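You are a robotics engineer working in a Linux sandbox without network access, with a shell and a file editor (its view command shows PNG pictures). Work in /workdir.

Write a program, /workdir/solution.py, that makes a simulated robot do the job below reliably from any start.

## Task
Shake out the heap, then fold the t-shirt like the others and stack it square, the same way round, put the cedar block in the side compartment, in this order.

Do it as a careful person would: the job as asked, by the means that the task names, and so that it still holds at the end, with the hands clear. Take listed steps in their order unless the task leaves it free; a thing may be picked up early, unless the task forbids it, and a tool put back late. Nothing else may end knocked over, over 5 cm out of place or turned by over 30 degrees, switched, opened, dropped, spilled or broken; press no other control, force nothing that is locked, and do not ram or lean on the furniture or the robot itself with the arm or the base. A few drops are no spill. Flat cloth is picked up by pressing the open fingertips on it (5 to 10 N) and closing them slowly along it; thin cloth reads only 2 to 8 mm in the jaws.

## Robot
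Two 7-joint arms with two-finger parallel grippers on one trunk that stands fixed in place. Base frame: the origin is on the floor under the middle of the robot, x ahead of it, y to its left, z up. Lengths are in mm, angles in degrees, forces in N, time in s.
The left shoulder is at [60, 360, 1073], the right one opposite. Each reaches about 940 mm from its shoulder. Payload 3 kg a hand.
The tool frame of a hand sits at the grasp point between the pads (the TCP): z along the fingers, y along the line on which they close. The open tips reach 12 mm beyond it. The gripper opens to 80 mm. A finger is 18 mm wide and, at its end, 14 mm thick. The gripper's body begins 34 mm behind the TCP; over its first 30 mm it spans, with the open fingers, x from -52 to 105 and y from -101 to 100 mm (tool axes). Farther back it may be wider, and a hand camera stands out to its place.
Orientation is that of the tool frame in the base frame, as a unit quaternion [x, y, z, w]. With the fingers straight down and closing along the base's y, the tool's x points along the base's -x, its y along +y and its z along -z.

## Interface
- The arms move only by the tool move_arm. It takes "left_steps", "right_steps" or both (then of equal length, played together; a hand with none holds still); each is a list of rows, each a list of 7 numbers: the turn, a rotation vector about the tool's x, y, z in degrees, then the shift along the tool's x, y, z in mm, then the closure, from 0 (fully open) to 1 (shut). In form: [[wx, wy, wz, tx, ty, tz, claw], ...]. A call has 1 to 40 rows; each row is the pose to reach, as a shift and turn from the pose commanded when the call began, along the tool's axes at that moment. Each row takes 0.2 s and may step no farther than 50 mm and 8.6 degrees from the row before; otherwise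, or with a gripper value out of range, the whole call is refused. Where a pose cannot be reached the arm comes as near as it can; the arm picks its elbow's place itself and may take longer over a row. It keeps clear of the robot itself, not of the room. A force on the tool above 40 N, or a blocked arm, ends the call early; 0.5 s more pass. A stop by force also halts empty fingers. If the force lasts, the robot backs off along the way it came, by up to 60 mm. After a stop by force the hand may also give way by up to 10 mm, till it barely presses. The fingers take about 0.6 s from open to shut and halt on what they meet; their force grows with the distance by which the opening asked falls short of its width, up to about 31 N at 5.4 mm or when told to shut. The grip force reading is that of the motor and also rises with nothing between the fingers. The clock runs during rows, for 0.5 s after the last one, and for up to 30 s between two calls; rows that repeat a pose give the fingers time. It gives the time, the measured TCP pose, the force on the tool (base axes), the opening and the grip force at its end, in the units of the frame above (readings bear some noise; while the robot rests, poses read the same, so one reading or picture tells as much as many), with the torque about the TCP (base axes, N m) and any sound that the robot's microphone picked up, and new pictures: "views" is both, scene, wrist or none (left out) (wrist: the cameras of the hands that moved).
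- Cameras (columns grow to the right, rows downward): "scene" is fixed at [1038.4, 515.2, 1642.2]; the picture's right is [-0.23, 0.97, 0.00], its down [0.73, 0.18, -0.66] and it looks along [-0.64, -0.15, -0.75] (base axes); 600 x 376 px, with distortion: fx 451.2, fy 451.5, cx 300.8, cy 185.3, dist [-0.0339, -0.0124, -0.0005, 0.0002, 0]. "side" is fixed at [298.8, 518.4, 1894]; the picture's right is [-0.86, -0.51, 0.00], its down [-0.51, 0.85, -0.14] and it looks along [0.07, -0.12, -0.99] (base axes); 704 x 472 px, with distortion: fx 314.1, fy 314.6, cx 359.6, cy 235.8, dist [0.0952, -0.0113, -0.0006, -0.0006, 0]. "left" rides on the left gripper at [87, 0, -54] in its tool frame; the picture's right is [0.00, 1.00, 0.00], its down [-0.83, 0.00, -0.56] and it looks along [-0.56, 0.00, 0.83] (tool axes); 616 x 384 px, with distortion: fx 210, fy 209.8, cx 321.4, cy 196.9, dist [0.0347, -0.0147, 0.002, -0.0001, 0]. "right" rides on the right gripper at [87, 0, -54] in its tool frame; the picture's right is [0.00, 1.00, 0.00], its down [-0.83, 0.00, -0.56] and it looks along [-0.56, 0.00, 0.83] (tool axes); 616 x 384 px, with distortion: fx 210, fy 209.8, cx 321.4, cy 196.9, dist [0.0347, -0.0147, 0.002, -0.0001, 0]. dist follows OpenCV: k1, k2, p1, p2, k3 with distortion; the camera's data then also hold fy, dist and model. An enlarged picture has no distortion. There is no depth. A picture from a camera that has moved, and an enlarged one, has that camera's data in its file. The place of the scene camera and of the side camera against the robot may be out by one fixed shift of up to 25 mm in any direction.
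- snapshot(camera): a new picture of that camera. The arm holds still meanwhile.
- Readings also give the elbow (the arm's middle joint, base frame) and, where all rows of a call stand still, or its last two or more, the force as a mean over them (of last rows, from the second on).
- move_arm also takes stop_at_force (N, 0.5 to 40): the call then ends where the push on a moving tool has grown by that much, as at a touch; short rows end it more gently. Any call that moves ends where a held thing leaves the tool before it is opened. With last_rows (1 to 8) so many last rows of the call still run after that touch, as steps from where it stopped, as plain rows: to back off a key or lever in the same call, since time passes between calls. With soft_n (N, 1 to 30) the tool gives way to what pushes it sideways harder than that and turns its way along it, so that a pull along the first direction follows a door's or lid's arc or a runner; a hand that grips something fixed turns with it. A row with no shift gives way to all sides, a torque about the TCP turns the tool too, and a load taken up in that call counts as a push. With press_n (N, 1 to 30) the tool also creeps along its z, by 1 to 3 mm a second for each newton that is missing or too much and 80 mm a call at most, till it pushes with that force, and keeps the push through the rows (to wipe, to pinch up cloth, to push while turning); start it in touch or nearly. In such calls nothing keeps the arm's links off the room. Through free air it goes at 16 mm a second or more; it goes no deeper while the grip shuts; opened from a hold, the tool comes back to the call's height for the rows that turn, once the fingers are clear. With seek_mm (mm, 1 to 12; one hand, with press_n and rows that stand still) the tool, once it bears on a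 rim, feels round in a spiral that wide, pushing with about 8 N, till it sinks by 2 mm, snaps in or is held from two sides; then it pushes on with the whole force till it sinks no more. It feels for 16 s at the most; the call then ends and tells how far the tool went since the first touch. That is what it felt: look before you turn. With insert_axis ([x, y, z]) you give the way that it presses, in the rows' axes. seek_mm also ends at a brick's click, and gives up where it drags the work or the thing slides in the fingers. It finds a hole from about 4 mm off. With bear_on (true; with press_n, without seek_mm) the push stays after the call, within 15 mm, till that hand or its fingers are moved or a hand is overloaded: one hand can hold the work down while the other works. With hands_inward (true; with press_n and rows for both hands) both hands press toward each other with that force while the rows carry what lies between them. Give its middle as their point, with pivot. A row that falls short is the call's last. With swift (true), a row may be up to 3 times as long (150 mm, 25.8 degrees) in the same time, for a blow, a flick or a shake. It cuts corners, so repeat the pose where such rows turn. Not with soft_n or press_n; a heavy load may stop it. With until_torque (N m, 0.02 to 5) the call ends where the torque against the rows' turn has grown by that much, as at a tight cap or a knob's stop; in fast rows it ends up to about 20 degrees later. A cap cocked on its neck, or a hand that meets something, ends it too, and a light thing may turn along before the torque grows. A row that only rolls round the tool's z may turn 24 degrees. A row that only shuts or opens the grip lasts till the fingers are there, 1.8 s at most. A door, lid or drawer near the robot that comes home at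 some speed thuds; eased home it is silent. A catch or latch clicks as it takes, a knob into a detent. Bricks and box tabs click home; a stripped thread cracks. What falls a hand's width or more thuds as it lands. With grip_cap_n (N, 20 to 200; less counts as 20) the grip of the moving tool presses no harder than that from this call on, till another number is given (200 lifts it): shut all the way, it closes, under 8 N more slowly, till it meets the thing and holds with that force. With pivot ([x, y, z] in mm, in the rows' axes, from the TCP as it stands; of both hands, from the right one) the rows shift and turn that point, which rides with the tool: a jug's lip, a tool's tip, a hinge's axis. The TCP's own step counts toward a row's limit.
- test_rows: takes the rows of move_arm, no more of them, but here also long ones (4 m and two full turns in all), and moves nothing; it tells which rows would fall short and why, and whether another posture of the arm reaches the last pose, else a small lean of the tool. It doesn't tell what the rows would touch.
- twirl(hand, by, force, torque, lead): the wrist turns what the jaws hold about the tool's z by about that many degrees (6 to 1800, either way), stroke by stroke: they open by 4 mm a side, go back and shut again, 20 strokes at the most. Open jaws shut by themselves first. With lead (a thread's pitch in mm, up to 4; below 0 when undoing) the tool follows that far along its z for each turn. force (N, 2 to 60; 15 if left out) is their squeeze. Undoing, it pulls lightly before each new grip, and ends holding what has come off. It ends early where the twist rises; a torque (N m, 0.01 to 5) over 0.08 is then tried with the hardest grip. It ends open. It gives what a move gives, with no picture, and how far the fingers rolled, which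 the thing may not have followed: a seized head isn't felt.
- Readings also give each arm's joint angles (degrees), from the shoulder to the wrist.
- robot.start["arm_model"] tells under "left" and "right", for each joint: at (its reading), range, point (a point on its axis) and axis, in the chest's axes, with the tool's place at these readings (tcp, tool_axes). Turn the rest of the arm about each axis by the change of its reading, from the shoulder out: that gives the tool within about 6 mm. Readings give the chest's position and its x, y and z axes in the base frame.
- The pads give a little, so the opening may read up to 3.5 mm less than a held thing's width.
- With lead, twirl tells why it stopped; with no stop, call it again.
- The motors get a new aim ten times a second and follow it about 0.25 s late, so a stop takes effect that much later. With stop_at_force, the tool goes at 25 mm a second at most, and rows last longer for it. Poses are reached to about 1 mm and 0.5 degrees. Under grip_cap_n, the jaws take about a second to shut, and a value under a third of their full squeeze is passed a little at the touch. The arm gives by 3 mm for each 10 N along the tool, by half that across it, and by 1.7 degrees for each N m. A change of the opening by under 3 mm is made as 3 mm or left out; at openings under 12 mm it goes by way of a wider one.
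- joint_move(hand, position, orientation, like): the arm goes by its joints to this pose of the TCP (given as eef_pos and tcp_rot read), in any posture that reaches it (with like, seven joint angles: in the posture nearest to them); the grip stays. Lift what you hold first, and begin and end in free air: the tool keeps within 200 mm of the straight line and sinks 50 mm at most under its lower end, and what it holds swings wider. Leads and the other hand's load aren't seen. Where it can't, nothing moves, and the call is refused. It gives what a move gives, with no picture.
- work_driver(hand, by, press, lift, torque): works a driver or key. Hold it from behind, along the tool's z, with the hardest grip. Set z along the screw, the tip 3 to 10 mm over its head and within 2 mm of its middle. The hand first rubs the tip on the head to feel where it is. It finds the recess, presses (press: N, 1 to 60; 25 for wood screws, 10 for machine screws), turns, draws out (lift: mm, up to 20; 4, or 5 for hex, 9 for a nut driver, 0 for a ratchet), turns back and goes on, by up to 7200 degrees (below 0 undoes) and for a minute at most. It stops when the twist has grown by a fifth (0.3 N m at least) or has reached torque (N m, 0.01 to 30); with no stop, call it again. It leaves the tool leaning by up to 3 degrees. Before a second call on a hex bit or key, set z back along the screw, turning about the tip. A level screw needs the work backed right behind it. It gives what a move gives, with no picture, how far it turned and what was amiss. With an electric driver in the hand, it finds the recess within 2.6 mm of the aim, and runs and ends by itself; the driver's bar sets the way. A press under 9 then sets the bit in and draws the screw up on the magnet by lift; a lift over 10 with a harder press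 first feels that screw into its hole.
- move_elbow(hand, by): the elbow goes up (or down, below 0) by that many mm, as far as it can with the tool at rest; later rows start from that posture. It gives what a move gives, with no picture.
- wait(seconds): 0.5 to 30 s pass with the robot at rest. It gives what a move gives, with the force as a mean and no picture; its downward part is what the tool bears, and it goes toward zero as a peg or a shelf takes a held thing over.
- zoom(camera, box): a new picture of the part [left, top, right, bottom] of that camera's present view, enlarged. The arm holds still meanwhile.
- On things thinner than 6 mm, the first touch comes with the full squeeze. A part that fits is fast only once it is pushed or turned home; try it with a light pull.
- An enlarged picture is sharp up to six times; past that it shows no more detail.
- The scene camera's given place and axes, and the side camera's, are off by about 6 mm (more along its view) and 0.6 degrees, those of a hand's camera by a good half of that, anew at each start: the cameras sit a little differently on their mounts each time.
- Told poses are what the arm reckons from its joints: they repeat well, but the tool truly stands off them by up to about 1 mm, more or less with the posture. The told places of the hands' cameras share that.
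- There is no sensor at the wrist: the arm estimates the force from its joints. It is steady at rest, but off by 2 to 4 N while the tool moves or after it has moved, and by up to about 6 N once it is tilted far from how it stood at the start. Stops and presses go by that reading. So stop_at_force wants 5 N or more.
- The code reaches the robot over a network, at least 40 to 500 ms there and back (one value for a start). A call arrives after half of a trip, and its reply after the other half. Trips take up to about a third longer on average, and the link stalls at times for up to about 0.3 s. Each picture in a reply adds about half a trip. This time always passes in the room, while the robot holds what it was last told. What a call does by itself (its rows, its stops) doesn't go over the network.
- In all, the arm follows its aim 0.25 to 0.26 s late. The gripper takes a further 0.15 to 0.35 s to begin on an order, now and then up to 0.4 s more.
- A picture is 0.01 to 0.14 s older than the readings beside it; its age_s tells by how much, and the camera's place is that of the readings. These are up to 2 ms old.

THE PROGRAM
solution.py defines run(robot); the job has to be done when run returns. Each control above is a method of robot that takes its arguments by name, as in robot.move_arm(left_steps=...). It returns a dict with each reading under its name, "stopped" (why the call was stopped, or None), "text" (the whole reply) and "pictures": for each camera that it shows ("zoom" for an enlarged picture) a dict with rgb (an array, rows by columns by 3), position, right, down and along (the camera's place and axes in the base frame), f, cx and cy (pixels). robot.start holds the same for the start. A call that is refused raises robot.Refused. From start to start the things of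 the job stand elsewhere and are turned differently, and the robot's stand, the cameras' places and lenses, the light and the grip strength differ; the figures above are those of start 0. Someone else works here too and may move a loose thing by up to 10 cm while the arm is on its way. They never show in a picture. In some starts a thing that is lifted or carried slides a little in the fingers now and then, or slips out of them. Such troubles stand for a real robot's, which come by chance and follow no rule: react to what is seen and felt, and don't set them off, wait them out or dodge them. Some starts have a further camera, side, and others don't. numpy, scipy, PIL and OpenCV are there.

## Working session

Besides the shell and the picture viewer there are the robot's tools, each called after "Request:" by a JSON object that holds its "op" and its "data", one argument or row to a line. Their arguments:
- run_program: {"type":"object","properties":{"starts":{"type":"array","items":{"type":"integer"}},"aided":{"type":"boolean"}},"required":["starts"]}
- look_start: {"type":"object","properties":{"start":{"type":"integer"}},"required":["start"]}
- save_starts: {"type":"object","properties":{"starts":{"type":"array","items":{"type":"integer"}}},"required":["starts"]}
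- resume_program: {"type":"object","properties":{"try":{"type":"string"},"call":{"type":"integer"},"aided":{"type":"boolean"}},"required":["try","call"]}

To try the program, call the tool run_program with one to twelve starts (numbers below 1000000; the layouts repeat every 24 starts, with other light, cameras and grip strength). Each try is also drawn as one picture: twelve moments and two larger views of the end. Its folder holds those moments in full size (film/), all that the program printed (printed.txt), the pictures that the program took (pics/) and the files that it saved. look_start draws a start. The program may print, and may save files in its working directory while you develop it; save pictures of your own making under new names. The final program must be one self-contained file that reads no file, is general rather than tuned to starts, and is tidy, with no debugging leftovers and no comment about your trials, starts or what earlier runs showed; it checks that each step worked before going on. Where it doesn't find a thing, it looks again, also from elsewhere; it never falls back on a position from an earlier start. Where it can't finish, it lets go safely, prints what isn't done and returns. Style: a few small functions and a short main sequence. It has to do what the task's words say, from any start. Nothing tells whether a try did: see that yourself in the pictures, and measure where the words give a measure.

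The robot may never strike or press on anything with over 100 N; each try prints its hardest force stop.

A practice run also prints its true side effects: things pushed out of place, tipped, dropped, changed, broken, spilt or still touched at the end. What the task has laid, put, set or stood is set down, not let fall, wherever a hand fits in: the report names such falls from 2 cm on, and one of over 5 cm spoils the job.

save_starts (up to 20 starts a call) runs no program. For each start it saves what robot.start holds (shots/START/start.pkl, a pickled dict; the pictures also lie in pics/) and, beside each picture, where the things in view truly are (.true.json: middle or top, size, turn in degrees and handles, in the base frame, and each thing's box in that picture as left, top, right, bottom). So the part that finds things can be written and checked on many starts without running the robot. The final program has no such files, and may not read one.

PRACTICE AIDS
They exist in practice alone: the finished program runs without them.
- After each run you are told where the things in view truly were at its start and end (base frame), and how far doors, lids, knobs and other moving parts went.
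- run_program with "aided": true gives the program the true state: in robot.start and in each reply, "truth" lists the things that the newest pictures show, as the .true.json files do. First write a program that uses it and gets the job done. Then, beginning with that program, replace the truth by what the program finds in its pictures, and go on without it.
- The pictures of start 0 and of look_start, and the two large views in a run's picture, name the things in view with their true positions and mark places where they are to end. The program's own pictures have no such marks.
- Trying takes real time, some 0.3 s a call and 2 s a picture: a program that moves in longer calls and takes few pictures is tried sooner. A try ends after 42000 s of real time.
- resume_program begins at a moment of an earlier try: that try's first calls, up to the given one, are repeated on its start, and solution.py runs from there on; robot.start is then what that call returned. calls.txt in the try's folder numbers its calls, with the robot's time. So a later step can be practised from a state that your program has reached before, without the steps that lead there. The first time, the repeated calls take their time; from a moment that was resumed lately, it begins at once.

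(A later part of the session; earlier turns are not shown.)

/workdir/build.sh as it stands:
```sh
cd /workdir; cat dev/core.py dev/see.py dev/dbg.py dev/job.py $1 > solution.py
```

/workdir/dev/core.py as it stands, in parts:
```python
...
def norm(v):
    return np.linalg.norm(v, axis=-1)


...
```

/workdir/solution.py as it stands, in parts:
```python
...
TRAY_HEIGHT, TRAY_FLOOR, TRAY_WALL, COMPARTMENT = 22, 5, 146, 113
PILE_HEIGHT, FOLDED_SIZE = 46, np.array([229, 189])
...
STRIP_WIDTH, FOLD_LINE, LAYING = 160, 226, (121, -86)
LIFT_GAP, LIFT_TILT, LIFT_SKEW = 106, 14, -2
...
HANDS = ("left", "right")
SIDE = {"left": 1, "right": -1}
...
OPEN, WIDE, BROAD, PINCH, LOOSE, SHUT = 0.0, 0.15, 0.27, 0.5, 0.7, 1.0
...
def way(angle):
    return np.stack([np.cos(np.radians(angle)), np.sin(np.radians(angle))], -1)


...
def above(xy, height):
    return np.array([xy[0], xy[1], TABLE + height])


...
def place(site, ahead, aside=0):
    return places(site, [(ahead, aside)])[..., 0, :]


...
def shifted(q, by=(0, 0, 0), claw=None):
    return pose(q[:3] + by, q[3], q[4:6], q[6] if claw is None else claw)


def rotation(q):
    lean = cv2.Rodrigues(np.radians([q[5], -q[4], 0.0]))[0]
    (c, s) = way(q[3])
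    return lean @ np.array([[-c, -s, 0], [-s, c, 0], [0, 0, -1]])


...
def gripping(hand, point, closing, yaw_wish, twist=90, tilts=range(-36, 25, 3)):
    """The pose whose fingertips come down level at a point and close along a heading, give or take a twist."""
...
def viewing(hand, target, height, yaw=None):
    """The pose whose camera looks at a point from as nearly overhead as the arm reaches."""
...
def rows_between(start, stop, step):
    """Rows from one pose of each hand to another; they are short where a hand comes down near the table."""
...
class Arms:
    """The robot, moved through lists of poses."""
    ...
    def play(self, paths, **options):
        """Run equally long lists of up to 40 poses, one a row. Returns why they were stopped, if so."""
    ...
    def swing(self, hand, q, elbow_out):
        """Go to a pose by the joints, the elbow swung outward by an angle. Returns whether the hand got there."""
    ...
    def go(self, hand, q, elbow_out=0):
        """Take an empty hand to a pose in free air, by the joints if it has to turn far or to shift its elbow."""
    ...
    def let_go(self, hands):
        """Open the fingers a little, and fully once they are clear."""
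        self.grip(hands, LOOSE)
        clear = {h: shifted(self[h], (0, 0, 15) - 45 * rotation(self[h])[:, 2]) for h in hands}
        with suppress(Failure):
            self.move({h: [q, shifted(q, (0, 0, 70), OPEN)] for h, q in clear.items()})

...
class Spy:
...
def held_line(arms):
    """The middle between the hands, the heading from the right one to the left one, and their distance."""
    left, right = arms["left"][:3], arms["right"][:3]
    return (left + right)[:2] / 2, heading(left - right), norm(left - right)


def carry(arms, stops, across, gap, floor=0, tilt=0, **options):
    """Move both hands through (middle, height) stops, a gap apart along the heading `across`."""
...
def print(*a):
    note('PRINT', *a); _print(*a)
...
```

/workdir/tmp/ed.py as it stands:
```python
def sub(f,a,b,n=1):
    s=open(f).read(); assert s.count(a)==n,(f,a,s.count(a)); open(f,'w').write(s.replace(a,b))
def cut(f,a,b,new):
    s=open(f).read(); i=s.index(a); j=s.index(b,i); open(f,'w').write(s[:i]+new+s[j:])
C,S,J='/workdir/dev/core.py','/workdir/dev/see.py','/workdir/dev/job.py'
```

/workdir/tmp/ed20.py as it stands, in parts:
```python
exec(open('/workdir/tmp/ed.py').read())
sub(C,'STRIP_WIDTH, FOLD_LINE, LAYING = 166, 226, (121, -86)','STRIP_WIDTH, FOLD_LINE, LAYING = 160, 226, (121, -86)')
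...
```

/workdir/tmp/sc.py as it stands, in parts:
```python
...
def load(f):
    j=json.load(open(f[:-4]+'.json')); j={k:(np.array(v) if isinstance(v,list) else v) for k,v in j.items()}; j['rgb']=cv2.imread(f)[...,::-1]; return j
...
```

View /workdir/tmp/a.png

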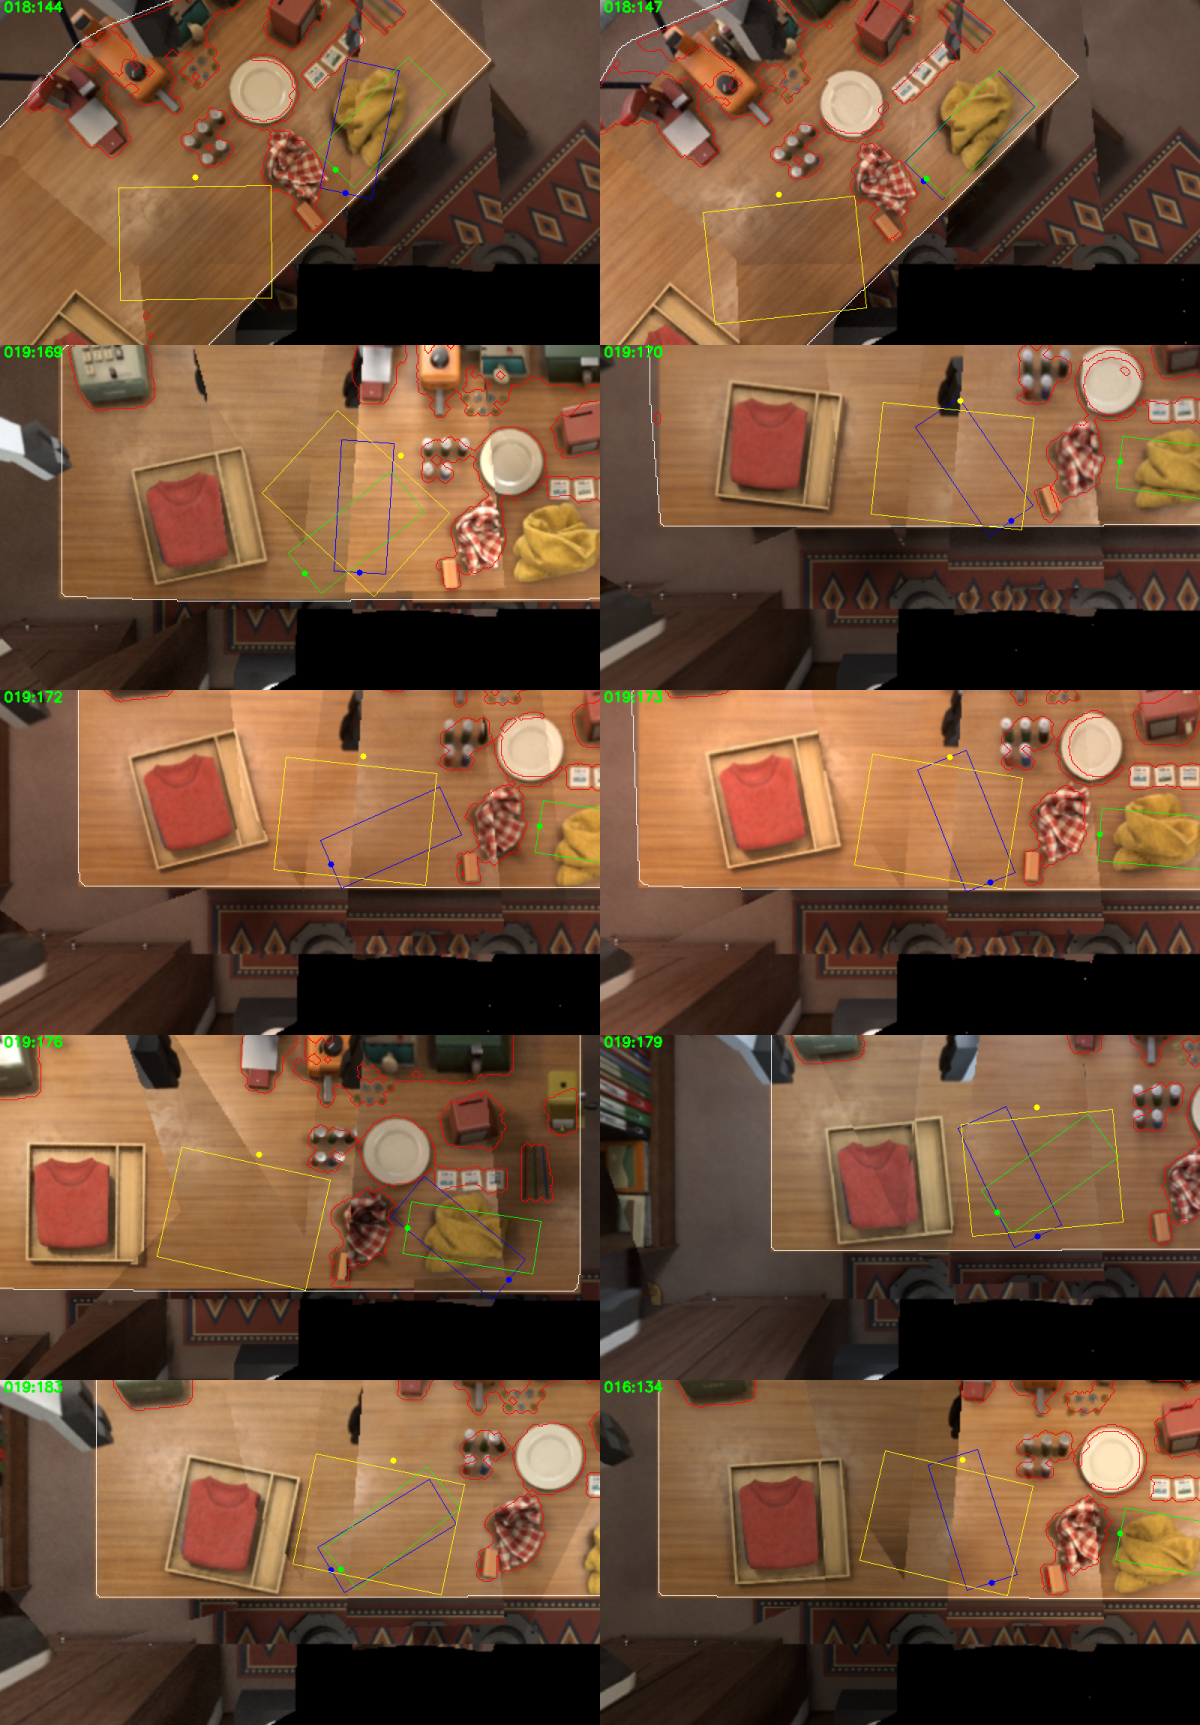

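```bash
cd /workdir && cat > dev/w20t.py <<'EOF'


FILM = False
import re
def check_hold(arms, hands): pass
def run(robot):
    robot = Spy(robot); arms = Arms(robot)
    print('wall', round(time.time()) % 100000)
    sets = {2: [((517, -202, 68.5), (470, 450, -22), 0), ((675, -134, 69), (640, 330, -25), 110)],
            26: [((647, 107, 44.5), (345, 550, -12), 110), ((674, 85, 14), (600, 380, -33), 110)]}[START]
    for fold, pile, dz in sets:
        fold = np.array(fold, float); pile = np.array(pile, float)
        poses = {h: shifted(gripping(h, above(place(fold, 0, SIDE[h] * LIFT_GAP / 2), 30 + dz), fold[2], fold[2] - 90 * SIDE[h], 10, range(LIFT_TILT, 24, 3)), claw=WIDE) for h in HANDS}
        for sl, sr in ((0, 0), (0, 30), (30, 0), (-25, 30), (30, 55), (30, 30)):
            try:
                for h in HANDS:
                    q = shifted(poses[h], -130 * rotation(poses[h])[:, 2] + [*(way(fold[2] + 90) * SIDE[h] * 30), 0])
                    if arms[h][2] < q[2] - 20: arms.play({h: [x[0] for x in rows_between(arms[h][None], q[None], 45)]})
                ok = []
                for h, s in zip(HANDS, (sl, sr)):
                    ok.append(arms.swing(h, shifted(poses[h], -130 * rotation(poses[h])[:, 2] + [*(way(fold[2] + 90) * SIDE[h] * 30), 0]), s))
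                rows = np.array(rows_between(np.array([arms[h] for h in HANDS]), np.array([poses[h] for h in HANDS]), 35))
                arms.play(dict(zip(HANDS, rows.swapaxes(0, 1))))
                txt = re.findall(r'row \d+: the arm would [^)]*', arms.reply['text'])
                st = {}
                for h in HANDS:
                    d = np.array([*(-way(fold[2] + 90) * SIDE[h]), 0]) @ rotation(arms[h])
                    st[h + '_steps'] = [[0, 0, 0, *(d * k * 5).tolist(), WIDE] for k in range(1, 9)]
                t = robot.test_rows(**st)['text']
                print(fold, sl, sr, ok, 'gap', round(held_line(arms)[2]), [np.int32(arms.reply[h + '_joint angles']).tolist() for h in HANDS], txt[:1], '|', re.findall(r'row \d+[^;]*; short by [\d.]+', t)[:2] or t[:80])
            except Exception as e:
                print(fold, sl, sr, 'FAIL', str(e)[:150])
        try:
            top = PILE_HEIGHT + FOLD_LINE; across = pile[2] + 90
            here, now, gap = held_line(arms)
            first, last = (place(pile, ahead) for ahead in LAYING)
            carry(arms, [(here, 100 + dz)], now, gap + 3, tilt=LIFT_TILT, step=25)
            carry(arms, [(here, top + 30)], now, gap + 3, tilt=LIFT_TILT, step=30)
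            carry(arms, [(first, top + 25)] * 3, across, gap + 3, tilt=LIFT_TILT, step=30)
            print('first', held_line(arms), first)
            carry(arms, [(first, top + 5)] * 2 + [(last, PILE_HEIGHT + 30 + (dz if pile[0] > 550 else 0))], across, gap + 3, TRAY_HEIGHT, LIFT_TILT, step=25)
            print('last', held_line(arms), last, [np.int32(arms.reply[h + '_joint angles']).tolist() for h in HANDS])
            arms.let_go(HANDS)
        except Exception as e:
            print('carry FAIL', str(e)[:200])
        for h in ('right', 'left'): arms.go(h, viewing(h, above((640, 400 * SIDE[h]), 0), 480, 0))
    print('wall', round(time.time()) % 100000)
EOF
sh build.sh dev/w20t.py && python3 -c "import ast;ast.parse(open('/workdir/solution.py').read())"
```

```text
(no output)
```

Request:
{"op": "run_program", "data": {
  "starts": [2],
  "aided": true
}}

```text
start 2: the program ran to its end; ended at 149 s after 91 calls; force stops 0; side effects: none; picture: runs/020_start2/film.png
truly, at the start (base frame, mm): yellow t-shirt middle [734.0, -437.0, 806.0], its own corners (two of the hem, then the upper outer ends) [[717.0, -429.0, 781.0], [747.0, -489.0, 781.0], [766.0, -527.0, 785.0], [673.0, -359.0, 781.0]], the middle of its top edge [727.0, -552.0, 781.0], 24% lying open; cedar block middle [667.0, -99.0, 791.0], turned -70.0 degrees; side compartment top [799.0, 508.0, 785.0], turned -97.0 degrees; checked napkin middle [785.0, -167.0, 803.0], its own corners [[875.0, -199.0, 807.0], [805.0, -238.0, 796.0], [773.0, -245.0, 794.0], [714.0, -127.0, 780.0]], 25% lying open
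truly, at the end (base frame, mm): yellow t-shirt middle [734.0, -437.0, 806.0], its own corners (two of the hem, then the upper outer ends) [[717.0, -429.0, 781.0], [747.0, -489.0, 781.0], [766.0, -527.0, 785.0], [673.0, -359.0, 781.0]], the middle of its top edge [727.0, -552.0, 781.0], 24% lying open; cedar block middle [667.0, -99.0, 791.0], turned -70.0 degrees; side compartment top [799.0, 508.0, 785.0], turned -97.0 degrees
truly, parts that move: sorting table right drawer slides from 0 (shut) to 288 (open) mm: 0 at the start, 0 to 0 on the way, 0 at the end; sorting table middle drawer slides from 0 (shut) to 288 (open) mm: 0 at the start, 0 to 0 on the way, 0 at the end; sorting table left drawer slides from 0 (shut) to 288 (open) mm: 0 at the start, 0 to 0 on the way, 0 at the end
wall 16415
[ 517.  -202.    68.5] 0 0 [np.True_, np.True_] gap 106 [[50, 39, 2, 105, -21, 24, 49], [3, 26, 10, 123, 5, 42, -149]] [] | every row is in reach
[ 517.  -202.    68.5] 0 30 [np.True_, np.True_] gap 106 [[50, 39, 2, 105, -21, 24, 49], [-36, 40, 49, 121, -31, 47, -124]] [] | every row is in reach
[ 517.  -202.    68.5] 30 0 [np.True_, np.True_] gap 108 [[21, 47, 35, 101, -57, 37, 69], [2, 27, 10, 123, 4, 42, -149]] [] | every row is in reach
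[ 517.  -202.    68.5] -25 30 [np.True_, np.True_] gap 107 [[78, 43, -25, 105, 19, 24, 23], [-34, 38, 46, 122, -28, 45, -126]] [] | every row is in reach
[ 517.  -202.    68.5] 30 55 [np.True_, np.True_] gap 107 [[21, 46, 34, 101, -56, 36, 69], [-52, 61, 67, 119, -56, 62, -110]] [] | ['row 3 (row 3: the arm would meet the other arm; short by 4.0']
[ 517.  -202.    68.5] 30 30 [np.True_, np.True_] gap 106 [[21, 47, 35, 101, -57, 36, 70], [-34, 38, 46, 122, -28, 46, -127]] [] | every row is in reach
carry FAIL an arm could not get where it was to go
[ 675. -134.   69.] 0 0 [np.True_, False] gap 107 [[26, 37, 16, 91, -22, 39, 33], [-14, 51, 44, 75, -25, 75, -130]] [] | every row is in reach
[ 675. -134.   69.] 0 30 [np.True_, False] gap 106 [[27, 38, 15, 91, -21, 40, 33], [-16, 52, 46, 75, -26, 76, -129]] [] | every row is in reach
[ 675. -134.   69.] 30 0 [np.True_, False] gap 107 [[11, 43, 36, 90, -40, 45, 42], [-23, 62, 63, 73, -43, 82, -122]] [] | every row is in reach
[ 675. -134.   69.] -25 30 [np.True_, False] gap 106 [[65, 41, -30, 91, 22, 40, 7], [-22, 59, 58, 75, -37, 79, -124]] [] | ['row 1 (row 1: the arm would meet the other arm; short by 5.0']
[ 675. -134.   69.] 30 55 [np.True_, False] gap 106 [[12, 43, 35, 90, -40, 45, 43], [-19, 56, 53, 75, -33, 78, -126]] [] | every row is in reach
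[ 675. -134.   69.] 30 30 [np.True_, False] gap 106 [[10, 43, 36, 90, -41, 45, 43], [-17, 54, 49, 75, -29, 77, -128]] [] | every row is in reach
first (array([749.4, 278.8]), np.float64(65.6954507340633), np.float64(108.85481156108807)) [749.7 278.9]
last (array([562. , 366.4]), np.float64(65.01768833249595), np.float64(110.10494993414238)) [562.1 366.3] [[-85, 32, 79, 125, -24, 55, -105], [37, 55, 29, 60, -26, 53, 0]]
wall 16822
```

Request:
{"op": "run_program", "data": {
  "starts": [26],
  "aided": true
}}

```text
start 26: the program ran to its end; ended at 138 s after 94 calls; force stops 0; side effects: none; picture: runs/021_start26/film.png
truly, at the start (base frame, mm): yellow t-shirt middle [734.0, -437.0, 806.0], its own corners (two of the hem, then the upper outer ends) [[717.0, -429.0, 781.0], [747.0, -489.0, 781.0], [766.0, -527.0, 785.0], [673.0, -359.0, 781.0]], the middle of its top edge [727.0, -552.0, 781.0], 24% lying open; cedar block middle [667.0, -99.0, 791.0], turned -70.0 degrees; side compartment top [799.0, 508.0, 785.0], turned -97.0 degrees; checked napkin middle [785.0, -167.0, 803.0], its own corners [[875.0, -199.0, 807.0], [805.0, -238.0, 796.0], [773.0, -245.0, 794.0], [714.0, -127.0, 780.0]], 25% lying open; sorting table middle drawer middle [811.0, 100.0, 683.0], slid to 0.0 (shut 0.0, open 288.0)
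truly, at the end (base frame, mm): yellow t-shirt middle [734.0, -437.0, 806.0], its own corners (two of the hem, then the upper outer ends) [[717.0, -429.0, 781.0], [747.0, -489.0, 781.0], [766.0, -527.0, 785.0], [673.0, -359.0, 781.0]], the middle of its top edge [727.0, -552.0, 781.0], 24% lying open; cedar block middle [667.0, -99.0, 791.0], turned -70.0 degrees; side compartment top [799.0, 508.0, 785.0], turned -97.0 degrees
truly, parts that move: sorting table middle drawer slides from 0 (shut) to 288 (open) mm: 0 at the start, 0 to 0 on the way, 0 at the end; sorting table left drawer slides from 0 (shut) to 288 (open) mm: 0 at the start, 0 to 0 on the way, 0 at the end
wall 16898
[647.  107.   44.5] 0 0 [np.True_, np.True_] gap 106 [[0, 15, 21, 127, 1, 24, -27], [23, 51, 13, 64, 3, 68, -103]] [] | ['row 5 (row 5: the arm would meet the other arm; short by 5.0']
[647.  107.   44.5] 0 30 [np.True_, np.True_] gap 106 [[0, 15, 21, 127, 0, 25, -27], [19, 51, 19, 64, -1, 68, -101]] [] | every row is in reach
[647.  107.   44.5] 30 0 [np.True_, np.True_] gap 105 [[22, 15, -1, 127, 14, 25, -36], [19, 51, 19, 64, -1, 68, -101]] [] | every row is in reach
[647.  107.   44.5] -25 30 [np.True_, np.True_] gap 107 [[21, 14, 0, 127, 14, 25, -36], [17, 52, 22, 63, -4, 68, -100]] [] | every row is in reach
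[647.  107.   44.5] 30 55 [np.True_, np.True_] gap 105 [[21, 14, 0, 127, 13, 25, -36], [3, 61, 48, 63, -28, 72, -90]] [] | every row is in reach
[647.  107.   44.5] 30 30 [np.True_, np.True_] gap 106 [[20, 14, 0, 127, 12, 25, -35], [6, 59, 44, 63, -24, 71, -92]] [] | every row is in reach
first (array([462.9, 524.8]), np.float64(76.26262335160722), np.float64(111.61384322744198)) [463.4 524.8]
last (array([260.2, 568.2]), np.float64(77.36310864118204), np.float64(109.25191073843975)) [260.9 567.9] [[-5, -6, -49, 161, 0, 32, -154], [60, 78, 35, 47, -57, 24, 22]]
[674.  85.  14.] 0 0 [np.True_, np.True_] gap 105 [[7, 23, 12, 112, 11, 37, -66], [23, 41, 8, 81, 9, 54, -80]] [] | every row is in reach
[674.  85.  14.] 0 30 [np.True_, np.True_] gap 106 [[6, 24, 12, 112, 10, 36, -66], [0, 48, 38, 81, -17, 54, -66]] [] | every row is in reach
[674.  85.  14.] 30 0 [np.True_, np.True_] gap 106 [[-21, 30, 42, 112, -14, 37, -49], [23, 41, 8, 81, 9, 54, -80]] [] | every row is in reach
[674.  85.  14.] -25 30 [np.True_, np.True_] gap 105 [[35, 24, -17, 111, 29, 41, -78], [1, 48, 38, 81, -17, 55, -65]] [] | every row is in reach
[674.  85.  14.] 30 55 [np.True_, np.True_] gap 105 [[-22, 31, 43, 112, -14, 37, -50], [-12, 62, 62, 79, -44, 62, -53]] [] | every row is in reach
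[674.  85.  14.] 30 30 [np.True_, np.True_] gap 107 [[-23, 31, 43, 112, -15, 37, -49], [0, 48, 39, 81, -18, 54, -65]] [] | every row is in reach
first (array([700.1, 314.6]), np.float64(57.54872282114512), np.float64(110.33159112421065)) [701.5 314.1]
last (array([528.2, 426.9]), np.float64(57.04353153901753), np.float64(110.47873098474653)) [527.9 426.8] [[-74, 10, 59, 127, 0, 55, -138], [47, 59, 22, 52, -24, 49, 12]]
wall 17275
```

```bash
cd /workdir && sed -e 's/F\[[^]]*\]//g' -e 's/ hand out of reach, approached as far as the arm can://' -e 's/  */ /g' runs/020_start2/log.txt | cut -c1-330 | sed -n '28,62p'; echo; cat runs/020_start2/calls.txt | sed -n '44,60p' | cut -c1-260
```

```text
 #33 t=51.3 (141) joint_move L[ 410 -160 936] o68.0 j[ 12 27 48 116 -44 41 66] 
 #34 t=53.2 (147) joint_move R[ 623 -244 936] o68.0 j[ -27 25 40 110 -9 62 -142] 
 #35 t=55.9 (157) 6 L[ 468 -183 811] o68.0 j[ 22 47 35 102 -57 37 70] R[ 566 -222 810] o68.0 j[ -34 38 47 122 -28 46 -127] 
 #37 t=57.8 (163) 3 L[ 466 -182 879] o0.0 j[ 18 39 39 106 -53 37 68] R[ 568 -222 880] o0.0 j[ -41 29 55 125 -21 49 -131] 
 #38 t=60.9 (174) 7 L[ 466 -182 1005] o0.0 j[ 71 20 -18 107 -2 39 35] R[ 568 -223 1025] o0.0 j[ -57 11 72 120 -3 65 -142] left row 5 (row 5: the arm would meet the other arm; short by 20.0 mm and 0.0 degrees)
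 #39 t=63.8 (183) joint_move L[ 466 -182 1005] o0.0 j[ 6 31 55 105 -45 49 60] 
 #41 t=64.8 (186) 3 L[ 466 -182 1016] o0.0 j[ 6 30 56 104 -44 50 59] R[ 569 -223 1043] o0.0 j[ -60 10 75 118 -1 68 -143] left row 1 (row 1: the arm would meet the other arm; short by 15.0 mm and 0.0 degrees)
 #42 t=65.8 (189) 3 L[ 466 -182 1029] o0.0 j[ 6 29 56 103 -42 51 58] R[ 568 -222 1056] o0.0 j[ -61 7 76 117 1 69 -144] left row 1 (row 1: the arm would meet the other arm; short by 8.0 mm and 0.0 degrees)
 #43 t=66.7 (192) 2 L[ 467 -182 1034] o0.0 j[ 5 29 57 103 -42 52 58] R[ 568 -224 1069] o0.0 j[ -63 5 77 116 3 71 -146] left row 1 (row 1: the arm would meet the other arm; short by 22.0 mm and 0.0 degrees)
 #44 t=67.5 (195) 2 L[ 467 -183 1038] o0.0 j[ 5 29 57 103 -42 52 58] R[ 568 -224 1076] o0.0 j[ -62 6 77 115 3 73 -145] left row 1 (row 1: the arm would meet the other arm; short by 20.0 mm and 0.0 degrees)
 #45 t=68.4 (197) 2 L[ 467 -183 1039] o0.0 j[ 5 28 57 103 -41 52 58] R[ 568 -223 1079] o0.0 j[ -64 4 77 115 5 73 -147] left row 1 (row 1: the arm would meet the other arm; short by 21.0 mm and 0.0 degrees)
 #46 t=72.6 (207) joint_move R[ 677 -398 1183] o0.0 j[ -2 26 -2 64 0 107 -4] 
 #47 t=74.0 (212) 1 R[ 677 -399 1183] o80.1 j[ -2 26 -2 63 0 108 -4] 
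 #48 t=76.7 (218) joint_move L[ 677 398 1183] o0.0 j[ 0 26 -4 64 0 108 -4] 
 #49 t=78.1 (222) 1 L[ 677 398 1183] o80.1 j[ 0 26 -4 63 0 108 -4] 
 #50 t=80.4 (227) joint_move L[ 568 -93 1046] o80.1 j[ 26 19 19 102 -15 48 31] 
 #52 t=87.6 (246) 28 L[ 625 -115 920] o68.0 j[ 27 38 16 92 -22 40 33] R[ 725 -153 920] o68.0 j[ -15 52 45 76 -25 76 -130] 
 #54 t=89.2 (252) 4 L[ 568 -93 1046] o68.0 j[ 24 19 21 102 -16 48 31] 
 #55 t=90.9 (257) 4 R[ 777 -173 1036] o68.0 j[ 1 62 40 30 -26 104 -138] right row 4 (row 4: the arm is stretched; short by 11.0 mm and 0.0 degrees)
 #56 t=91.8 (259) joint_move L[ 568 -93 1046] o68.0 j[ 24 19 21 102 -16 48 31] 
 #58 t=93.7 (265) 5 L[ 625 -115 920] o68.0 j[ 27 38 16 91 -22 40 33] R[ 724 -152 920] o68.0 j[ -16 52 46 76 -27 76 -129] 
 #60 t=95.3 (269) 4 L[ 569 -93 1046] o68.0 j[ 25 19 20 102 -15 48 31] 
 #61 t=97.0 (273) 4 R[ 777 -174 1037] o68.0 j[ 2 63 38 28 -25 105 -139] right row 4 (row 4: the arm is stretched; short by 11.0 mm and 0.0 degrees)
 #62 t=98.7 (276) joint_move L[ 568 -93 1046] o68.0 j[ 2 25 47 101 -30 52 40] 
 #64 t=101.3 (282) 5 L[ 625 -115 921] o68.0 j[ 12 43 36 90 -40 46 42] R[ 725 -154 920] o68.0 j[ -24 63 64 74 -44 83 -122] 
 #66 t=103.0 (286) 4 L[ 567 -93 1045] o68.0 j[ 2 24 46 101 -30 51 40] 
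 #67 t=105.0 (291) 4 R[ 776 -174 1035] o68.0 j[ -1 67 55 27 -40 107 -136] right row 4 (row 4: the arm is stretched; short by 13.0 mm and 0.0 degrees)
 #68 t=108.3 (300) joint_move L[ 568 -93 1046] o68.0 j[ 78 22 -40 102 12 48 14] 
 #70 t=110.3 (305) 5 L[ 626 -115 920] o68.0 j[ 66 41 -30 91 22 40 8] R[ 724 -154 920] o68.0 j[ -22 59 58 75 -38 80 -124] 
 #72 t=111.9 (309) 4 L[ 568 -93 1046] o68.0 j[ 77 22 -39 102 12 47 14] 
 #73 t=113.8 (316) 4 R[ 776 -172 1036] o68.0 j[ 0 66 51 26 -36 107 -137] right row 4 (row 4: the arm is stretched; short by 12.0 mm and 0.0 degrees)
 #74 t=117.1 (325) joint_move L[ 569 -93 1047] o68.0 j[ 2 25 47 101 -30 52 39] 
 #76 t=119.1 (330) 5 L[ 625 -114 919] o68.0 j[ 12 43 36 90 -40 45 43] R[ 724 -153 921] o68.0 j[ -20 56 54 75 -33 78 -126] 
 #78 t=120.7 (335) 4 L[ 569 -92 1047] o68.0 j[ 2 24 46 101 -29 52 39] 
 #79 t=122.6 (340) 4 R[ 776 -174 1037] o68.0 j[ 1 65 44 27 -29 106 -138] right row 4 (row 4: the arm is stretched; short by 11.0 mm and 0.0 degrees)

44 68.4 s move_arm
45 72.6 s joint_move
46 74.0 s move_arm
47 76.7 s joint_move
48 78.1 s move_arm
49 80.4 s joint_move
50 87.6 s move_arm
51 87.8 s test_rows
52 89.2 s move_arm
53 90.9 s move_arm
54 91.8 s joint_move
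55 93.7 s move_arm
56 93.9 s test_rows
57 95.3 s move_arm
58 97.0 s move_arm
59 98.7 s joint_move
60 101.3 s move_arm
```

```bash
cd /workdir && cat > tmp/cap.py <<'EOF'
import pickle,re,glob,numpy as np
from scipy.spatial.transform import Rotation as R
M=pickle.load(open('/workdir/shots/0/start.pkl','rb'))['arm_model']
def fk(h,j):
    m=M[h]; P=[np.array(p,float) for p in m['point']]+[np.array(m['tcp'],float)]; A=[np.array(a,float) for a in m['axis']]+[np.array(a,float) for a in m['tool_axes']]
    for i in range(7):
        r=R.from_rotvec(A[i]/np.linalg.norm(A[i])*np.radians(j[i]-m['at'][i]))
        for k in range(i+1,8): P[k]=P[i]+r.apply(P[k]-P[i])
        for k in range(i+1,10): A[k]=r.apply(A[k])
    return [p+[0,0,1073] for p in P],A
def seg(a,b,n=12): return a+np.linspace(0,1,n)[:,None]*(b-a)
def parts(h,j):
    P,A=fk(h,j); z=A[9]
    return dict(up=seg(P[1],P[3]),fore=seg(P[3],P[5]),wr=seg(P[5],P[6]),j7=seg(P[6],P[7]-100*z),hand=seg(P[7]-100*z,P[7]-30*z))
def dist(jl,jr):
    a,b=parts('left',jl),parts('right',jr)
    return sorted((round(np.linalg.norm(a[x][:,None]-b[y][None],axis=-1).min()),x+'-'+y) for x in a for y in b)
if __name__=='__main__':
    P,A=fk('left',M['left']['at']); print(np.int32(P)); print(np.round(A,2))
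    for f in sorted(glob.glob('/workdir/runs/0[12]*/log.txt')):
        last={}; prev=None
        for l in open(f):
            for h,j in re.findall(r'([LR])\[[^]]*\] F\[[^]]*\] o[\d.-]+ j\[([^]]*)\]',l): last[h]=[int(x) for x in j.split()]
            if 'other arm' in l and len(last)==2 and l.startswith('  #'):
                d=dist(last['L'],last['R'])
                if prev!=d[0][1] or 'blocked' in l: print(f[14:-8],l.split()[0],'BLK' if 'blocked' in l else '   ',d[:4])
                prev=d[0][1]
EOF
python3 tmp/cap.py | cut -c1-150 | tail -70
```

```text
[[  60  360 1073]
 [  60  360 1073]
 [-132  271 1307]
 [ -79  300 1362]
 [ 271  476 1350]
 [ 271  476 1350]
 [ 350  515 1243]
 [ 350  515 1143]]
[[ 0.    0.   -1.  ]
 [-0.42  0.91  0.  ]
 [ 0.61  0.28 -0.74]
 [-0.45  0.89 -0.03]
 [-0.87 -0.43  0.24]
 [-0.44  0.9  -0.  ]
 [-0.    0.    1.  ]
 [-1.   -0.   -0.  ]
 [-0.    1.   -0.  ]
 [ 0.   -0.   -1.  ]]
014_start102 #104 BLK [(127, 'hand-hand'), (135, 'j7-hand'), (135, 'wr-hand'), (139, 'hand-j7')]
014_start112 #100     [(107, 'hand-hand'), (108, 'hand-j7'), (108, 'hand-wr'), (108, 'j7-hand')]
014_start112 #103 BLK [(99, 'hand-hand'), (102, 'hand-j7'), (102, 'hand-wr'), (102, 'j7-hand')]
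014_start97 #100     [(142, 'hand-hand'), (142, 'j7-hand'), (142, 'wr-hand'), (143, 'hand-j7')]
014_start99 #59     [(199, 'up-fore'), (199, 'up-wr'), (250, 'up-hand'), (250, 'up-j7')]
014_start99 #72     [(189, 'up-wr'), (191, 'up-fore'), (219, 'up-j7'), (220, 'up-hand')]
016_start120 #60     [(205, 'up-fore'), (205, 'up-wr'), (247, 'up-hand'), (247, 'up-j7')]
016_start120 #71 BLK [(261, 'up-fore'), (261, 'up-wr'), (294, 'fore-hand'), (294, 'fore-j7')]
016_start128 #98 BLK [(111, 'hand-hand'), (135, 'hand-wr'), (135, 'j7-wr'), (135, 'wr-wr')]
016_start131 #95     [(132, 'hand-hand'), (153, 'hand-j7'), (153, 'hand-wr'), (157, 'j7-wr')]
017_start11 #8     [(123, 'hand-hand'), (140, 'hand-wr'), (140, 'j7-wr'), (140, 'wr-wr')]
018_start147 #60     [(207, 'up-fore'), (207, 'up-wr'), (256, 'up-j7'), (257, 'up-hand')]
018_start153 #104 BLK [(109, 'hand-hand'), (137, 'hand-j7'), (137, 'hand-wr'), (140, 'j7-hand')]
018_start155 #104     [(126, 'hand-hand'), (153, 'hand-j7'), (154, 'hand-wr'), (154, 'j7-hand')]
019_start171 #88     [(200, 'up-fore'), (200, 'up-wr'), (248, 'up-hand'), (248, 'up-j7')]
019_start171 #133 BLK [(120, 'hand-hand'), (149, 'hand-j7'), (149, 'hand-wr'), (150, 'j7-hand')]
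019_start171 #209     [(197, 'up-wr'), (200, 'up-fore'), (222, 'up-hand'), (222, 'up-j7')]
019_start176 #100     [(128, 'hand-hand'), (149, 'hand-wr'), (149, 'j7-wr'), (149, 'wr-wr')]
019_start176 #104     [(129, 'hand-wr'), (129, 'j7-wr'), (129, 'wr-wr'), (130, 'hand-hand')]
019_start176 #184     [(130, 'hand-fore'), (156, 'j7-fore'), (156, 'wr-fore'), (192, 'hand-up')]
019_start179 #103 BLK [(116, 'hand-hand'), (142, 'hand-j7'), (142, 'hand-wr'), (145, 'j7-wr')]
019_start181 #128 BLK [(118, 'hand-hand'), (142, 'hand-wr'), (142, 'j7-wr'), (143, 'wr-wr')]
019_start181 #257     [(133, 'hand-fore'), (161, 'j7-fore'), (161, 'wr-fore'), (200, 'hand-up')]
020_start2 #38     [(124, 'hand-hand'), (151, 'j7-hand'), (151, 'wr-hand'), (154, 'hand-wr')]
021_start26 #40     [(134, 'hand-hand'), (172, 'j7-hand'), (172, 'wr-hand'), (181, 'hand-j7')]
```

```bash
cd /workdir && python3 - <<'EOF'
exec(open('/workdir/tmp/ed.py').read())
f='/workdir/tmp/cap.py'
sub(f,"wr=seg(P[5],P[6]),j7=seg(P[6],P[7]-100*z),hand=seg(P[7]-100*z,P[7]-30*z))","wr=seg(P[5],P[7]-207*z),j7=seg(P[7]-240*z,P[7]-130*z))")
sub(f,"if prev!=d[0][1] or 'blocked' in l:","if prev!=d[0][1] or 'blocked' in l or '020' in f:")
sub(f,"d[:4])","d[:3],re.findall(r'short by [\\d.]+',l)[:1],last['L'],last['R'])")
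EOF
python3 tmp/cap.py | cut -c1-190 | tail -n +19; python3 - <<'EOF'
import sys; sys.path.insert(0,'/workdir/tmp')
from cap import *
for a,b in (([50,39,2,105,-21,24,49],[3,26,10,123,5,42,-149]),([50,39,2,105,-21,24,49],[-36,40,49,121,-31,47,-124]),([21,47,35,101,-57,37,69],[2,27,10,123,4,42,-149]),([21,46,34,101,-56,36,69],[-52,61,67,119,-56,62,-110]),([21,47,35,101,-57,36,70],[-34,38,46,122,-28,46,-127]),([65,41,-30,91,22,40,7],[-22,59,58,75,-37,79,-124]),([0,15,21,127,1,24,-27],[23,51,13,64,3,68,-103])): print(dist(a,b)[:3])
EOF
```

```text
014_start102 #104 BLK [(143, 'j7-j7'), (153, 'wr-j7'), (156, 'j7-wr')] [] [13, 36, 2, 112, -2, 32, -49] [19, 70, 27, 53, -19, 58, -68]
014_start112 #100     [(108, 'j7-j7'), (109, 'j7-wr'), (109, 'wr-j7')] ['short by 26.0'] [13, 30, 16, 103, -10, 49, -30] [-22, 72, 78, 84, -70, 80, -58]
014_start112 #103 BLK [(103, 'j7-j7'), (105, 'j7-wr'), (105, 'wr-j7')] ['short by 20.0'] [13, 31, 16, 104, -11, 46, -29] [-21, 73, 76, 84, -70, 78, -58]
014_start97 #100     [(143, 'j7-j7'), (143, 'j7-wr'), (143, 'wr-j7')] ['short by 12.0'] [16, 24, 1, 110, -1, 46, -48] [0, 73, 70, 57, -64, 84, -59]
014_start99 #59     [(187, 'up-j7'), (192, 'up-wr'), (199, 'up-fore')] ['short by 12.0'] [-136, 50, 66, 133, -73, 46, 40] [60, 67, 29, 58, -31, 58, 34]
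016_start120 #60     [(204, 'up-wr'), (205, 'up-fore'), (214, 'up-j7')] ['short by 21.0'] [-140, 72, 81, 135, -86, 70, 5] [67, 59, 12, 60, -12, 59, 83]
016_start120 #71 BLK [(249, 'fore-j7'), (249, 'up-j7'), (257, 'up-wr')] [] [-38, 13, -12, 140, 7, 26, 29] [60, 62, 17, 58, -17, 52, -8]
016_start128 #98 BLK [(122, 'j7-fore'), (125, 'wr-fore'), (130, 'j7-wr')] [] [51, 40, 0, 106, -18, 23, 47] [9, 30, 7, 119, 7, 43, -150]
016_start131 #95     [(166, 'j7-fore'), (169, 'wr-fore'), (170, 'j7-wr')] ['short by 23.0'] [36, 41, 4, 99, -14, 27, 29] [-10, 59, 38, 77, -26, 66, -129]
017_start11 #8     [(117, 'j7-fore'), (123, 'wr-fore'), (131, 'j7-wr')] ['short by 23.0'] [40, 38, 12, 107, -31, 28, 54] [16, 29, 0, 119, 12, 44, -153]
018_start147 #60     [(189, 'up-j7'), (197, 'up-wr'), (207, 'up-fore')] ['short by 9.0'] [-132, 45, 66, 135, -69, 43, -4] [60, 70, 30, 54, -36, 49, 102]
018_start153 #104 BLK [(158, 'j7-j7'), (188, 'j7-wr'), (191, 'wr-j7')] [] [5, 40, 14, 107, 7, 27, -64] [23, 60, 10, 68, 7, 50, -84]
018_start155 #104     [(167, 'j7-fore'), (167, 'wr-fore'), (169, 'j7-wr')] ['short by 8.0'] [37, 45, 5, 93, -15, 30, 29] [-16, 56, 41, 83, -28, 64, -128]
019_start171 #88     [(197, 'up-wr'), (199, 'up-j7'), (200, 'up-fore')] ['short by 22.0'] [25, -59, -106, 144, -84, 54, 12] [64, 62, 19, 60, -20, 58, 66]
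019_start171 #133 BLK [(169, 'j7-j7'), (196, 'j7-wr'), (200, 'wr-j7')] [] [26, 28, -2, 129, 33, 12, -56] [26, 55, 10, 75, 7, 53, -104]
019_start171 #209     [(197, 'up-wr'), (200, 'up-fore'), (204, 'up-j7')] ['short by 36.0'] [-149, 27, 73, 146, -51, 33, -14] [71, 50, 5, 70, -5, 57, 79]
019_start176 #100     [(134, 'j7-fore'), (137, 'wr-fore'), (143, 'j7-wr')] ['short by 8.0'] [53, 38, 0, 107, -17, 24, 44] [5, 27, 9, 122, 6, 42, -149]
019_start179 #103 BLK [(157, 'j7-fore'), (157, 'wr-fore'), (159, 'j7-wr')] ['short by 23.0'] [37, 50, 4, 88, -15, 29, 28] [-12, 60, 37, 78, -26, 63, -130]
019_start179 #106     [(163, 'j7-j7'), (170, 'j7-fore'), (170, 'j7-wr')] ['short by 24.0'] [36, 50, 4, 89, -15, 29, 28] [-18, 65, 48, 77, -38, 67, -124]
019_start181 #128 BLK [(133, 'j7-fore'), (135, 'wr-fore'), (138, 'j7-wr')] [] [65, 34, -11, 111, -5, 22, 37] [4, 19, 11, 128, 7, 42, -147]
020_start2 #38     [(152, 'j7-fore'), (153, 'wr-fore'), (159, 'j7-wr')] ['short by 20.0'] [71, 20, -18, 107, -2, 39, 35] [-57, 11, 72, 120, -3, 65, -142]
020_start2 #41     [(153, 'j7-fore'), (155, 'wr-fore'), (164, 'j7-wr')] ['short by 15.0'] [6, 30, 56, 104, -44, 50, 59] [-60, 10, 75, 118, -1, 68, -143]
020_start2 #42     [(142, 'j7-fore'), (145, 'wr-fore'), (155, 'j7-wr')] ['short by 8.0'] [6, 29, 56, 103, -42, 51, 58] [-61, 7, 76, 117, 1, 69, -144]
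020_start2 #43     [(144, 'j7-fore'), (150, 'wr-fore'), (159, 'j7-wr')] ['short by 22.0'] [5, 29, 57, 103, -42, 52, 58] [-63, 5, 77, 116, 3, 71, -146]
020_start2 #44     [(143, 'j7-fore'), (149, 'wr-fore'), (158, 'j7-wr')] ['short by 20.0'] [5, 29, 57, 103, -42, 52, 58] [-62, 6, 77, 115, 3, 73, -145]
020_start2 #45     [(149, 'j7-fore'), (154, 'wr-fore'), (166, 'j7-wr')] ['short by 21.0'] [5, 28, 57, 103, -41, 52, 58] [-64, 4, 77, 115, 5, 73, -147]
021_start26 #40     [(164, 'up-j7'), (178, 'up-wr'), (208, 'fore-j7')] ['short by 14.0'] [-6, -9, -48, 161, -1, 35, -152] [60, 79, 36, 46, -57, 25, 21]
[(136, 'j7-fore'), (136, 'wr-fore'), (139, 'j7-wr')]
[(164, 'j7-j7'), (168, 'j7-fore'), (168, 'j7-wr')]
[(139, 'j7-fore'), (140, 'wr-fore'), (144, 'j7-wr')]
[(156, 'j7-j7'), (178, 'j7-wr'), (183, 'j7-fore')]
[(165, 'j7-j7'), (167, 'j7-fore'), (167, 'j7-wr')]
[(166, 'j7-j7'), (169, 'j7-fore'), (171, 'wr-fore')]
[(169, 'j7-j7'), (192, 'j7-wr'), (197, 'j7-fore')]
```

```bash
cd /workdir && c(){ sed -e 's/ hand out of reach, approached as far as the arm can://' -e 's/  */ /g' | grep -v "move_arm None" | cut -c1-300; }; sed -n 189,200p runs/019_start171/log.txt | c; echo; sed -n 143,151p runs/018_start153/log.txt | c; echo; sed -n 141,153p runs/019_start179/log.txt | c; echo; sed -n 184,191p runs/019_start181/log.txt | c; echo; grep "other arm" runs/021_start26/log.txt | c
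```

```text
 #126 t=323.0 (8690) joint_move L[563 174 936] F[0 2 0] o79.9 j[ 28 6 -8 138 17 26 -43] 
 #127 t=324.4 (8696) 1 L[564 174 936] F[0 1 0] o68.0 j[ 28 6 -8 137 17 26 -43] 
 #128 t=328.3 (8712) joint_move R[675 47 936] F[0 0 0] o79.9 j[ 23 44 10 73 7 66 -104] 
 #129 t=329.7 (8718) 1 R[676 48 936] F[ 0 -1 0] o68.0 j[ 23 44 11 73 7 66 -104] 
 #130 t=331.6 (8737) 6 L[584 150 810] F[-1 1 1] o68.0 j[ 27 27 -3 130 33 12 -56] R[654 70 810] F[1 0 0] o68.0 j[ 26 54 9 76 8 54 -104] 
 #131 t=337.4 (8993) 12 L[586 149 797] F[-1 2 8] o2.2 j[ 27 29 -2 129 34 11 -56] R[656 71 798] F[ 0 -1 9] o3.6 j[ 27 55 9 75 8 52 -104] 
 #132 t=341.0 (9109) 1 L[586 149 798] F[0 2 1] o67.3 j[ 26 29 -1 129 34 11 -56] R[657 70 798] F[ 0 -2 -1] o68.0 j[ 26 55 9 75 7 52 -104] 
 #133 t=342.0 (9136) 1 L[587 149 806] F[-1 1 1] o67.3 j[ 26 28 -2 129 33 12 -56] R[654 72 805] F[0 0 2] o68.4 j[ 26 55 10 75 7 53 -104] stopped in row 1 (left hand): the arm was blocked (forearm on the other arm); the commanded pose is now the me
elbow left -13
 #134 t=344.3 (9195) move_elbow L[586 149 804] F[-1 2 1] o67.3 j[-19 35 34 128 -43 14 1] 
elbow right 37
 #135 t=345.8 (9246) move_elbow R[654 72 803] F[ 1 -1 0] o68.4 j[ 8 61 36 75 -21 55 -90] 

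 #100 t=218.2 (4624) 1 R[722 12 936] F[2 0 2] o67.7 j[ 20 46 9 72 8 61 -84] 
 #101 t=220.0 (4650) 6 L[682 144 811] F[ 0 -1 1] o68.0 j[ 4 39 14 108 8 28 -65] R[713 42 811] F[2 0 2] o67.7 j[ 22 58 10 69 8 51 -84] 
 #102 t=229.6 (5284) 12 L[685 141 796] F[0 0 8] o4.0 j[ 5 41 13 106 7 27 -64] R[714 44 797] F[1 0 7] o8.6 j[ 23 60 10 68 7 50 -84] 
 #103 t=232.5 (5506) 1 L[685 143 797] F[1 0 1] o67.7 j[ 5 41 13 106 7 27 -64] 
 #104 t=233.4 (5553) 1 L[684 143 801] F[ 1 -1 1] o67.7 j[ 5 40 14 107 7 27 -64] stopped in row 1 (left hand): the arm was blocked (arm near the other arm); the commanded pose is now the meas
elbow left 46
 #105 t=234.8 (5627) move_elbow L[684 143 799] F[1 0 1] o67.7 j[-15 46 33 106 -23 29 -45] 
elbow right 36
 #106 t=236.2 (5701) move_elbow R[714 46 798] F[2 2 3] o4.3 j[ 6 66 36 68 -23 51 -70] 

 #99 t=248.4 (6071) 6 L[ 626 -114 810] F[1 2 0] o68.0 j[ 36 48 5 90 -15 29 28] R[ 725 -154 810] F[ 0 0 -1] o68.0 j[ -11 59 38 77 -26 66 -130] 
 #100 t=253.3 (6271) 12 L[ 629 -120 797] F[0 1 3] o7.6 j[ 37 50 4 88 -15 29 28] R[ 724 -158 799] F[0 1 3] o6.6 j[ -12 60 37 78 -26 64 -130] stopped in row 10 (right hand): the held thing left the tool; the commanded pose is now the measured one
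 #101 t=259.1 (6570) 1 L[ 629 -120 797] F[2 1 3] o4.0 j[ 37 50 4 88 -15 29 28] R[ 725 -158 799] F[0 0 2] o6.9 j[ -12 60 37 78 -26 63 -130] 
 #102 t=260.8 (6661) 1 L[ 629 -119 797] F[2 1 3] o67.7 j[ 37 50 4 88 -15 28 28] 
 #103 t=261.6 (6701) 1 L[ 628 -119 797] F[1 1 2] o67.7 j[ 37 50 4 88 -15 29 28] stopped in row 1 (left hand): the arm was blocked (arm near the other arm); the commanded pose is now the meas left row 1 (row 1: the arm would meet the other arm; short by 23.0 mm and 0.0 degrees)
elbow left 12
 #104 t=262.7 (6744) move_elbow L[ 629 -119 797] F[1 1 2] o67.7 j[ 37 50 4 88 -15 29 28] 
elbow right 103
 #105 t=263.9 (6800) move_elbow R[ 725 -158 799] F[1 1 0] o6.9 j[ -18 65 48 77 -38 67 -124] 
 #106 t=264.9 (6838) 1 L[ 628 -118 801] F[1 1 1] o68.0 j[ 36 50 4 89 -15 29 28] left row 1 (row 1: the arm would meet the other arm; short by 24.0 mm and 0.0 degrees)
elbow left 12
 #107 t=266.0 (6880) move_elbow L[ 628 -118 802] F[1 1 0] o68.0 j[ 36 50 4 89 -15 29 28] 
elbow right 129

 #123 t=293.4 (8051) 8 L[ 427 -161 937] F[2 2 2] o68.1 j[ 68 20 -13 116 -6 32 38] 
 #124 t=298.2 (8068) joint_move R[ 581 -228 936] F[-1 0 -1] o80.1 j[ -8 15 20 120 4 58 -146] 
 #125 t=299.5 (8072) 1 R[ 581 -229 936] F[-1 0 -1] o68.1 j[ -8 15 20 120 4 58 -146] 
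 #126 t=301.8 (8089) 6 L[ 455 -173 810] F[ 3 -1 0] o68.1 j[ 64 38 -10 110 -4 21 36] R[ 551 -215 809] F[-1 1 0] o68.1 j[ 5 25 10 126 7 41 -148] 
 #127 t=312.5 (8603) 12 L[ 455 -178 798] F[1 0 6] o7.5 j[ 63 40 -9 108 -4 20 36] R[ 551 -216 798] F[0 0 8] o8.1 j[ 4 27 10 126 6 38 -147] 
 #128 t=313.9 (8666) 4 L[ 453 -176 845] F[4 1 1] o7.0 j[ 65 34 -11 111 -5 22 37] R[ 549 -213 848] F[-1 1 0] o7.3 j[ 4 19 11 128 7 42 -147] stopped in row 4 (left hand): the arm was blocked (hand on the other arm); the commanded pose is now the measu
elbow left -33

 #40 t=56.2 (155) 14 L[281 619 866] F[1 1 0] o0.0 j[ -6 -9 -48 161 -1 35 -152] R[250 515 856] F[0 0 2] o0.0 j[ 60 79 36 46 -57 25 21] left row 14 (row 14: the arm would meet the other arm; short by 14.0 mm and 0.0 degrees)
 #43 t=60.0 (166) 4 L[273 630 985] F[ 0 1 -1] o79.9 j[ -12 -32 -43 155 -17 60 -139] R[243 486 942] F[1 1 0] o79.8 j[ 51 62 39 67 -62 25 30] right row 4 (row 4: the arm would meet the other arm; short by 34.0 mm and 0.0 degrees)
 #46 t=61.7 (170) 1 L[273 630 984] F[0 2 0] o79.9 j[ -12 -32 -44 155 -17 60 -139] R[243 486 942] F[ 2 -1 2] o79.8 j[ 52 61 37 68 -60 24 29] right row 1 (row 1: the arm would meet the other arm; short by 34.0 mm and 0.0 degrees)
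 #47 t=62.5 (173) 1 L[273 630 986] F[1 1 0] o79.9 j[ -12 -32 -43 155 -17 60 -139] R[242 486 942] F[ 1 -1 2] o79.8 j[ 52 61 37 68 -60 24 29] right row 1 (row 1: the arm would meet the other arm; short by 33.0 mm and 0.0 degrees)
 #48 t=63.2 (175) 1 L[273 630 986] F[1 1 0] o79.9 j[ -12 -32 -43 155 -17 60 -139] R[243 486 942] F[ 2 -1 2] o79.8 j[ 52 61 37 68 -60 24 29] right row 1 (row 1: the arm would meet the other arm; short by 34.0 mm and 0.0 degrees)
 #49 t=64.0 (178) 1 L[273 630 985] F[0 2 0] o79.9 j[ -12 -32 -43 155 -17 60 -139] R[243 486 942] F[ 1 -1 2] o79.8 j[ 52 61 37 68 -60 24 29] right row 1 (row 1: the arm would meet the other arm; short by 34.0 mm and 0.0 degrees)
 #50 t=64.8 (180) 1 L[273 629 985] F[0 2 0] o79.9 j[ -12 -32 -43 155 -17 60 -139] R[243 486 942] F[1 0 2] o79.8 j[ 52 61 37 68 -60 24 29] right row 1 (row 1: the arm would meet the other arm; short by 34.0 mm and 0.0 degrees)
```

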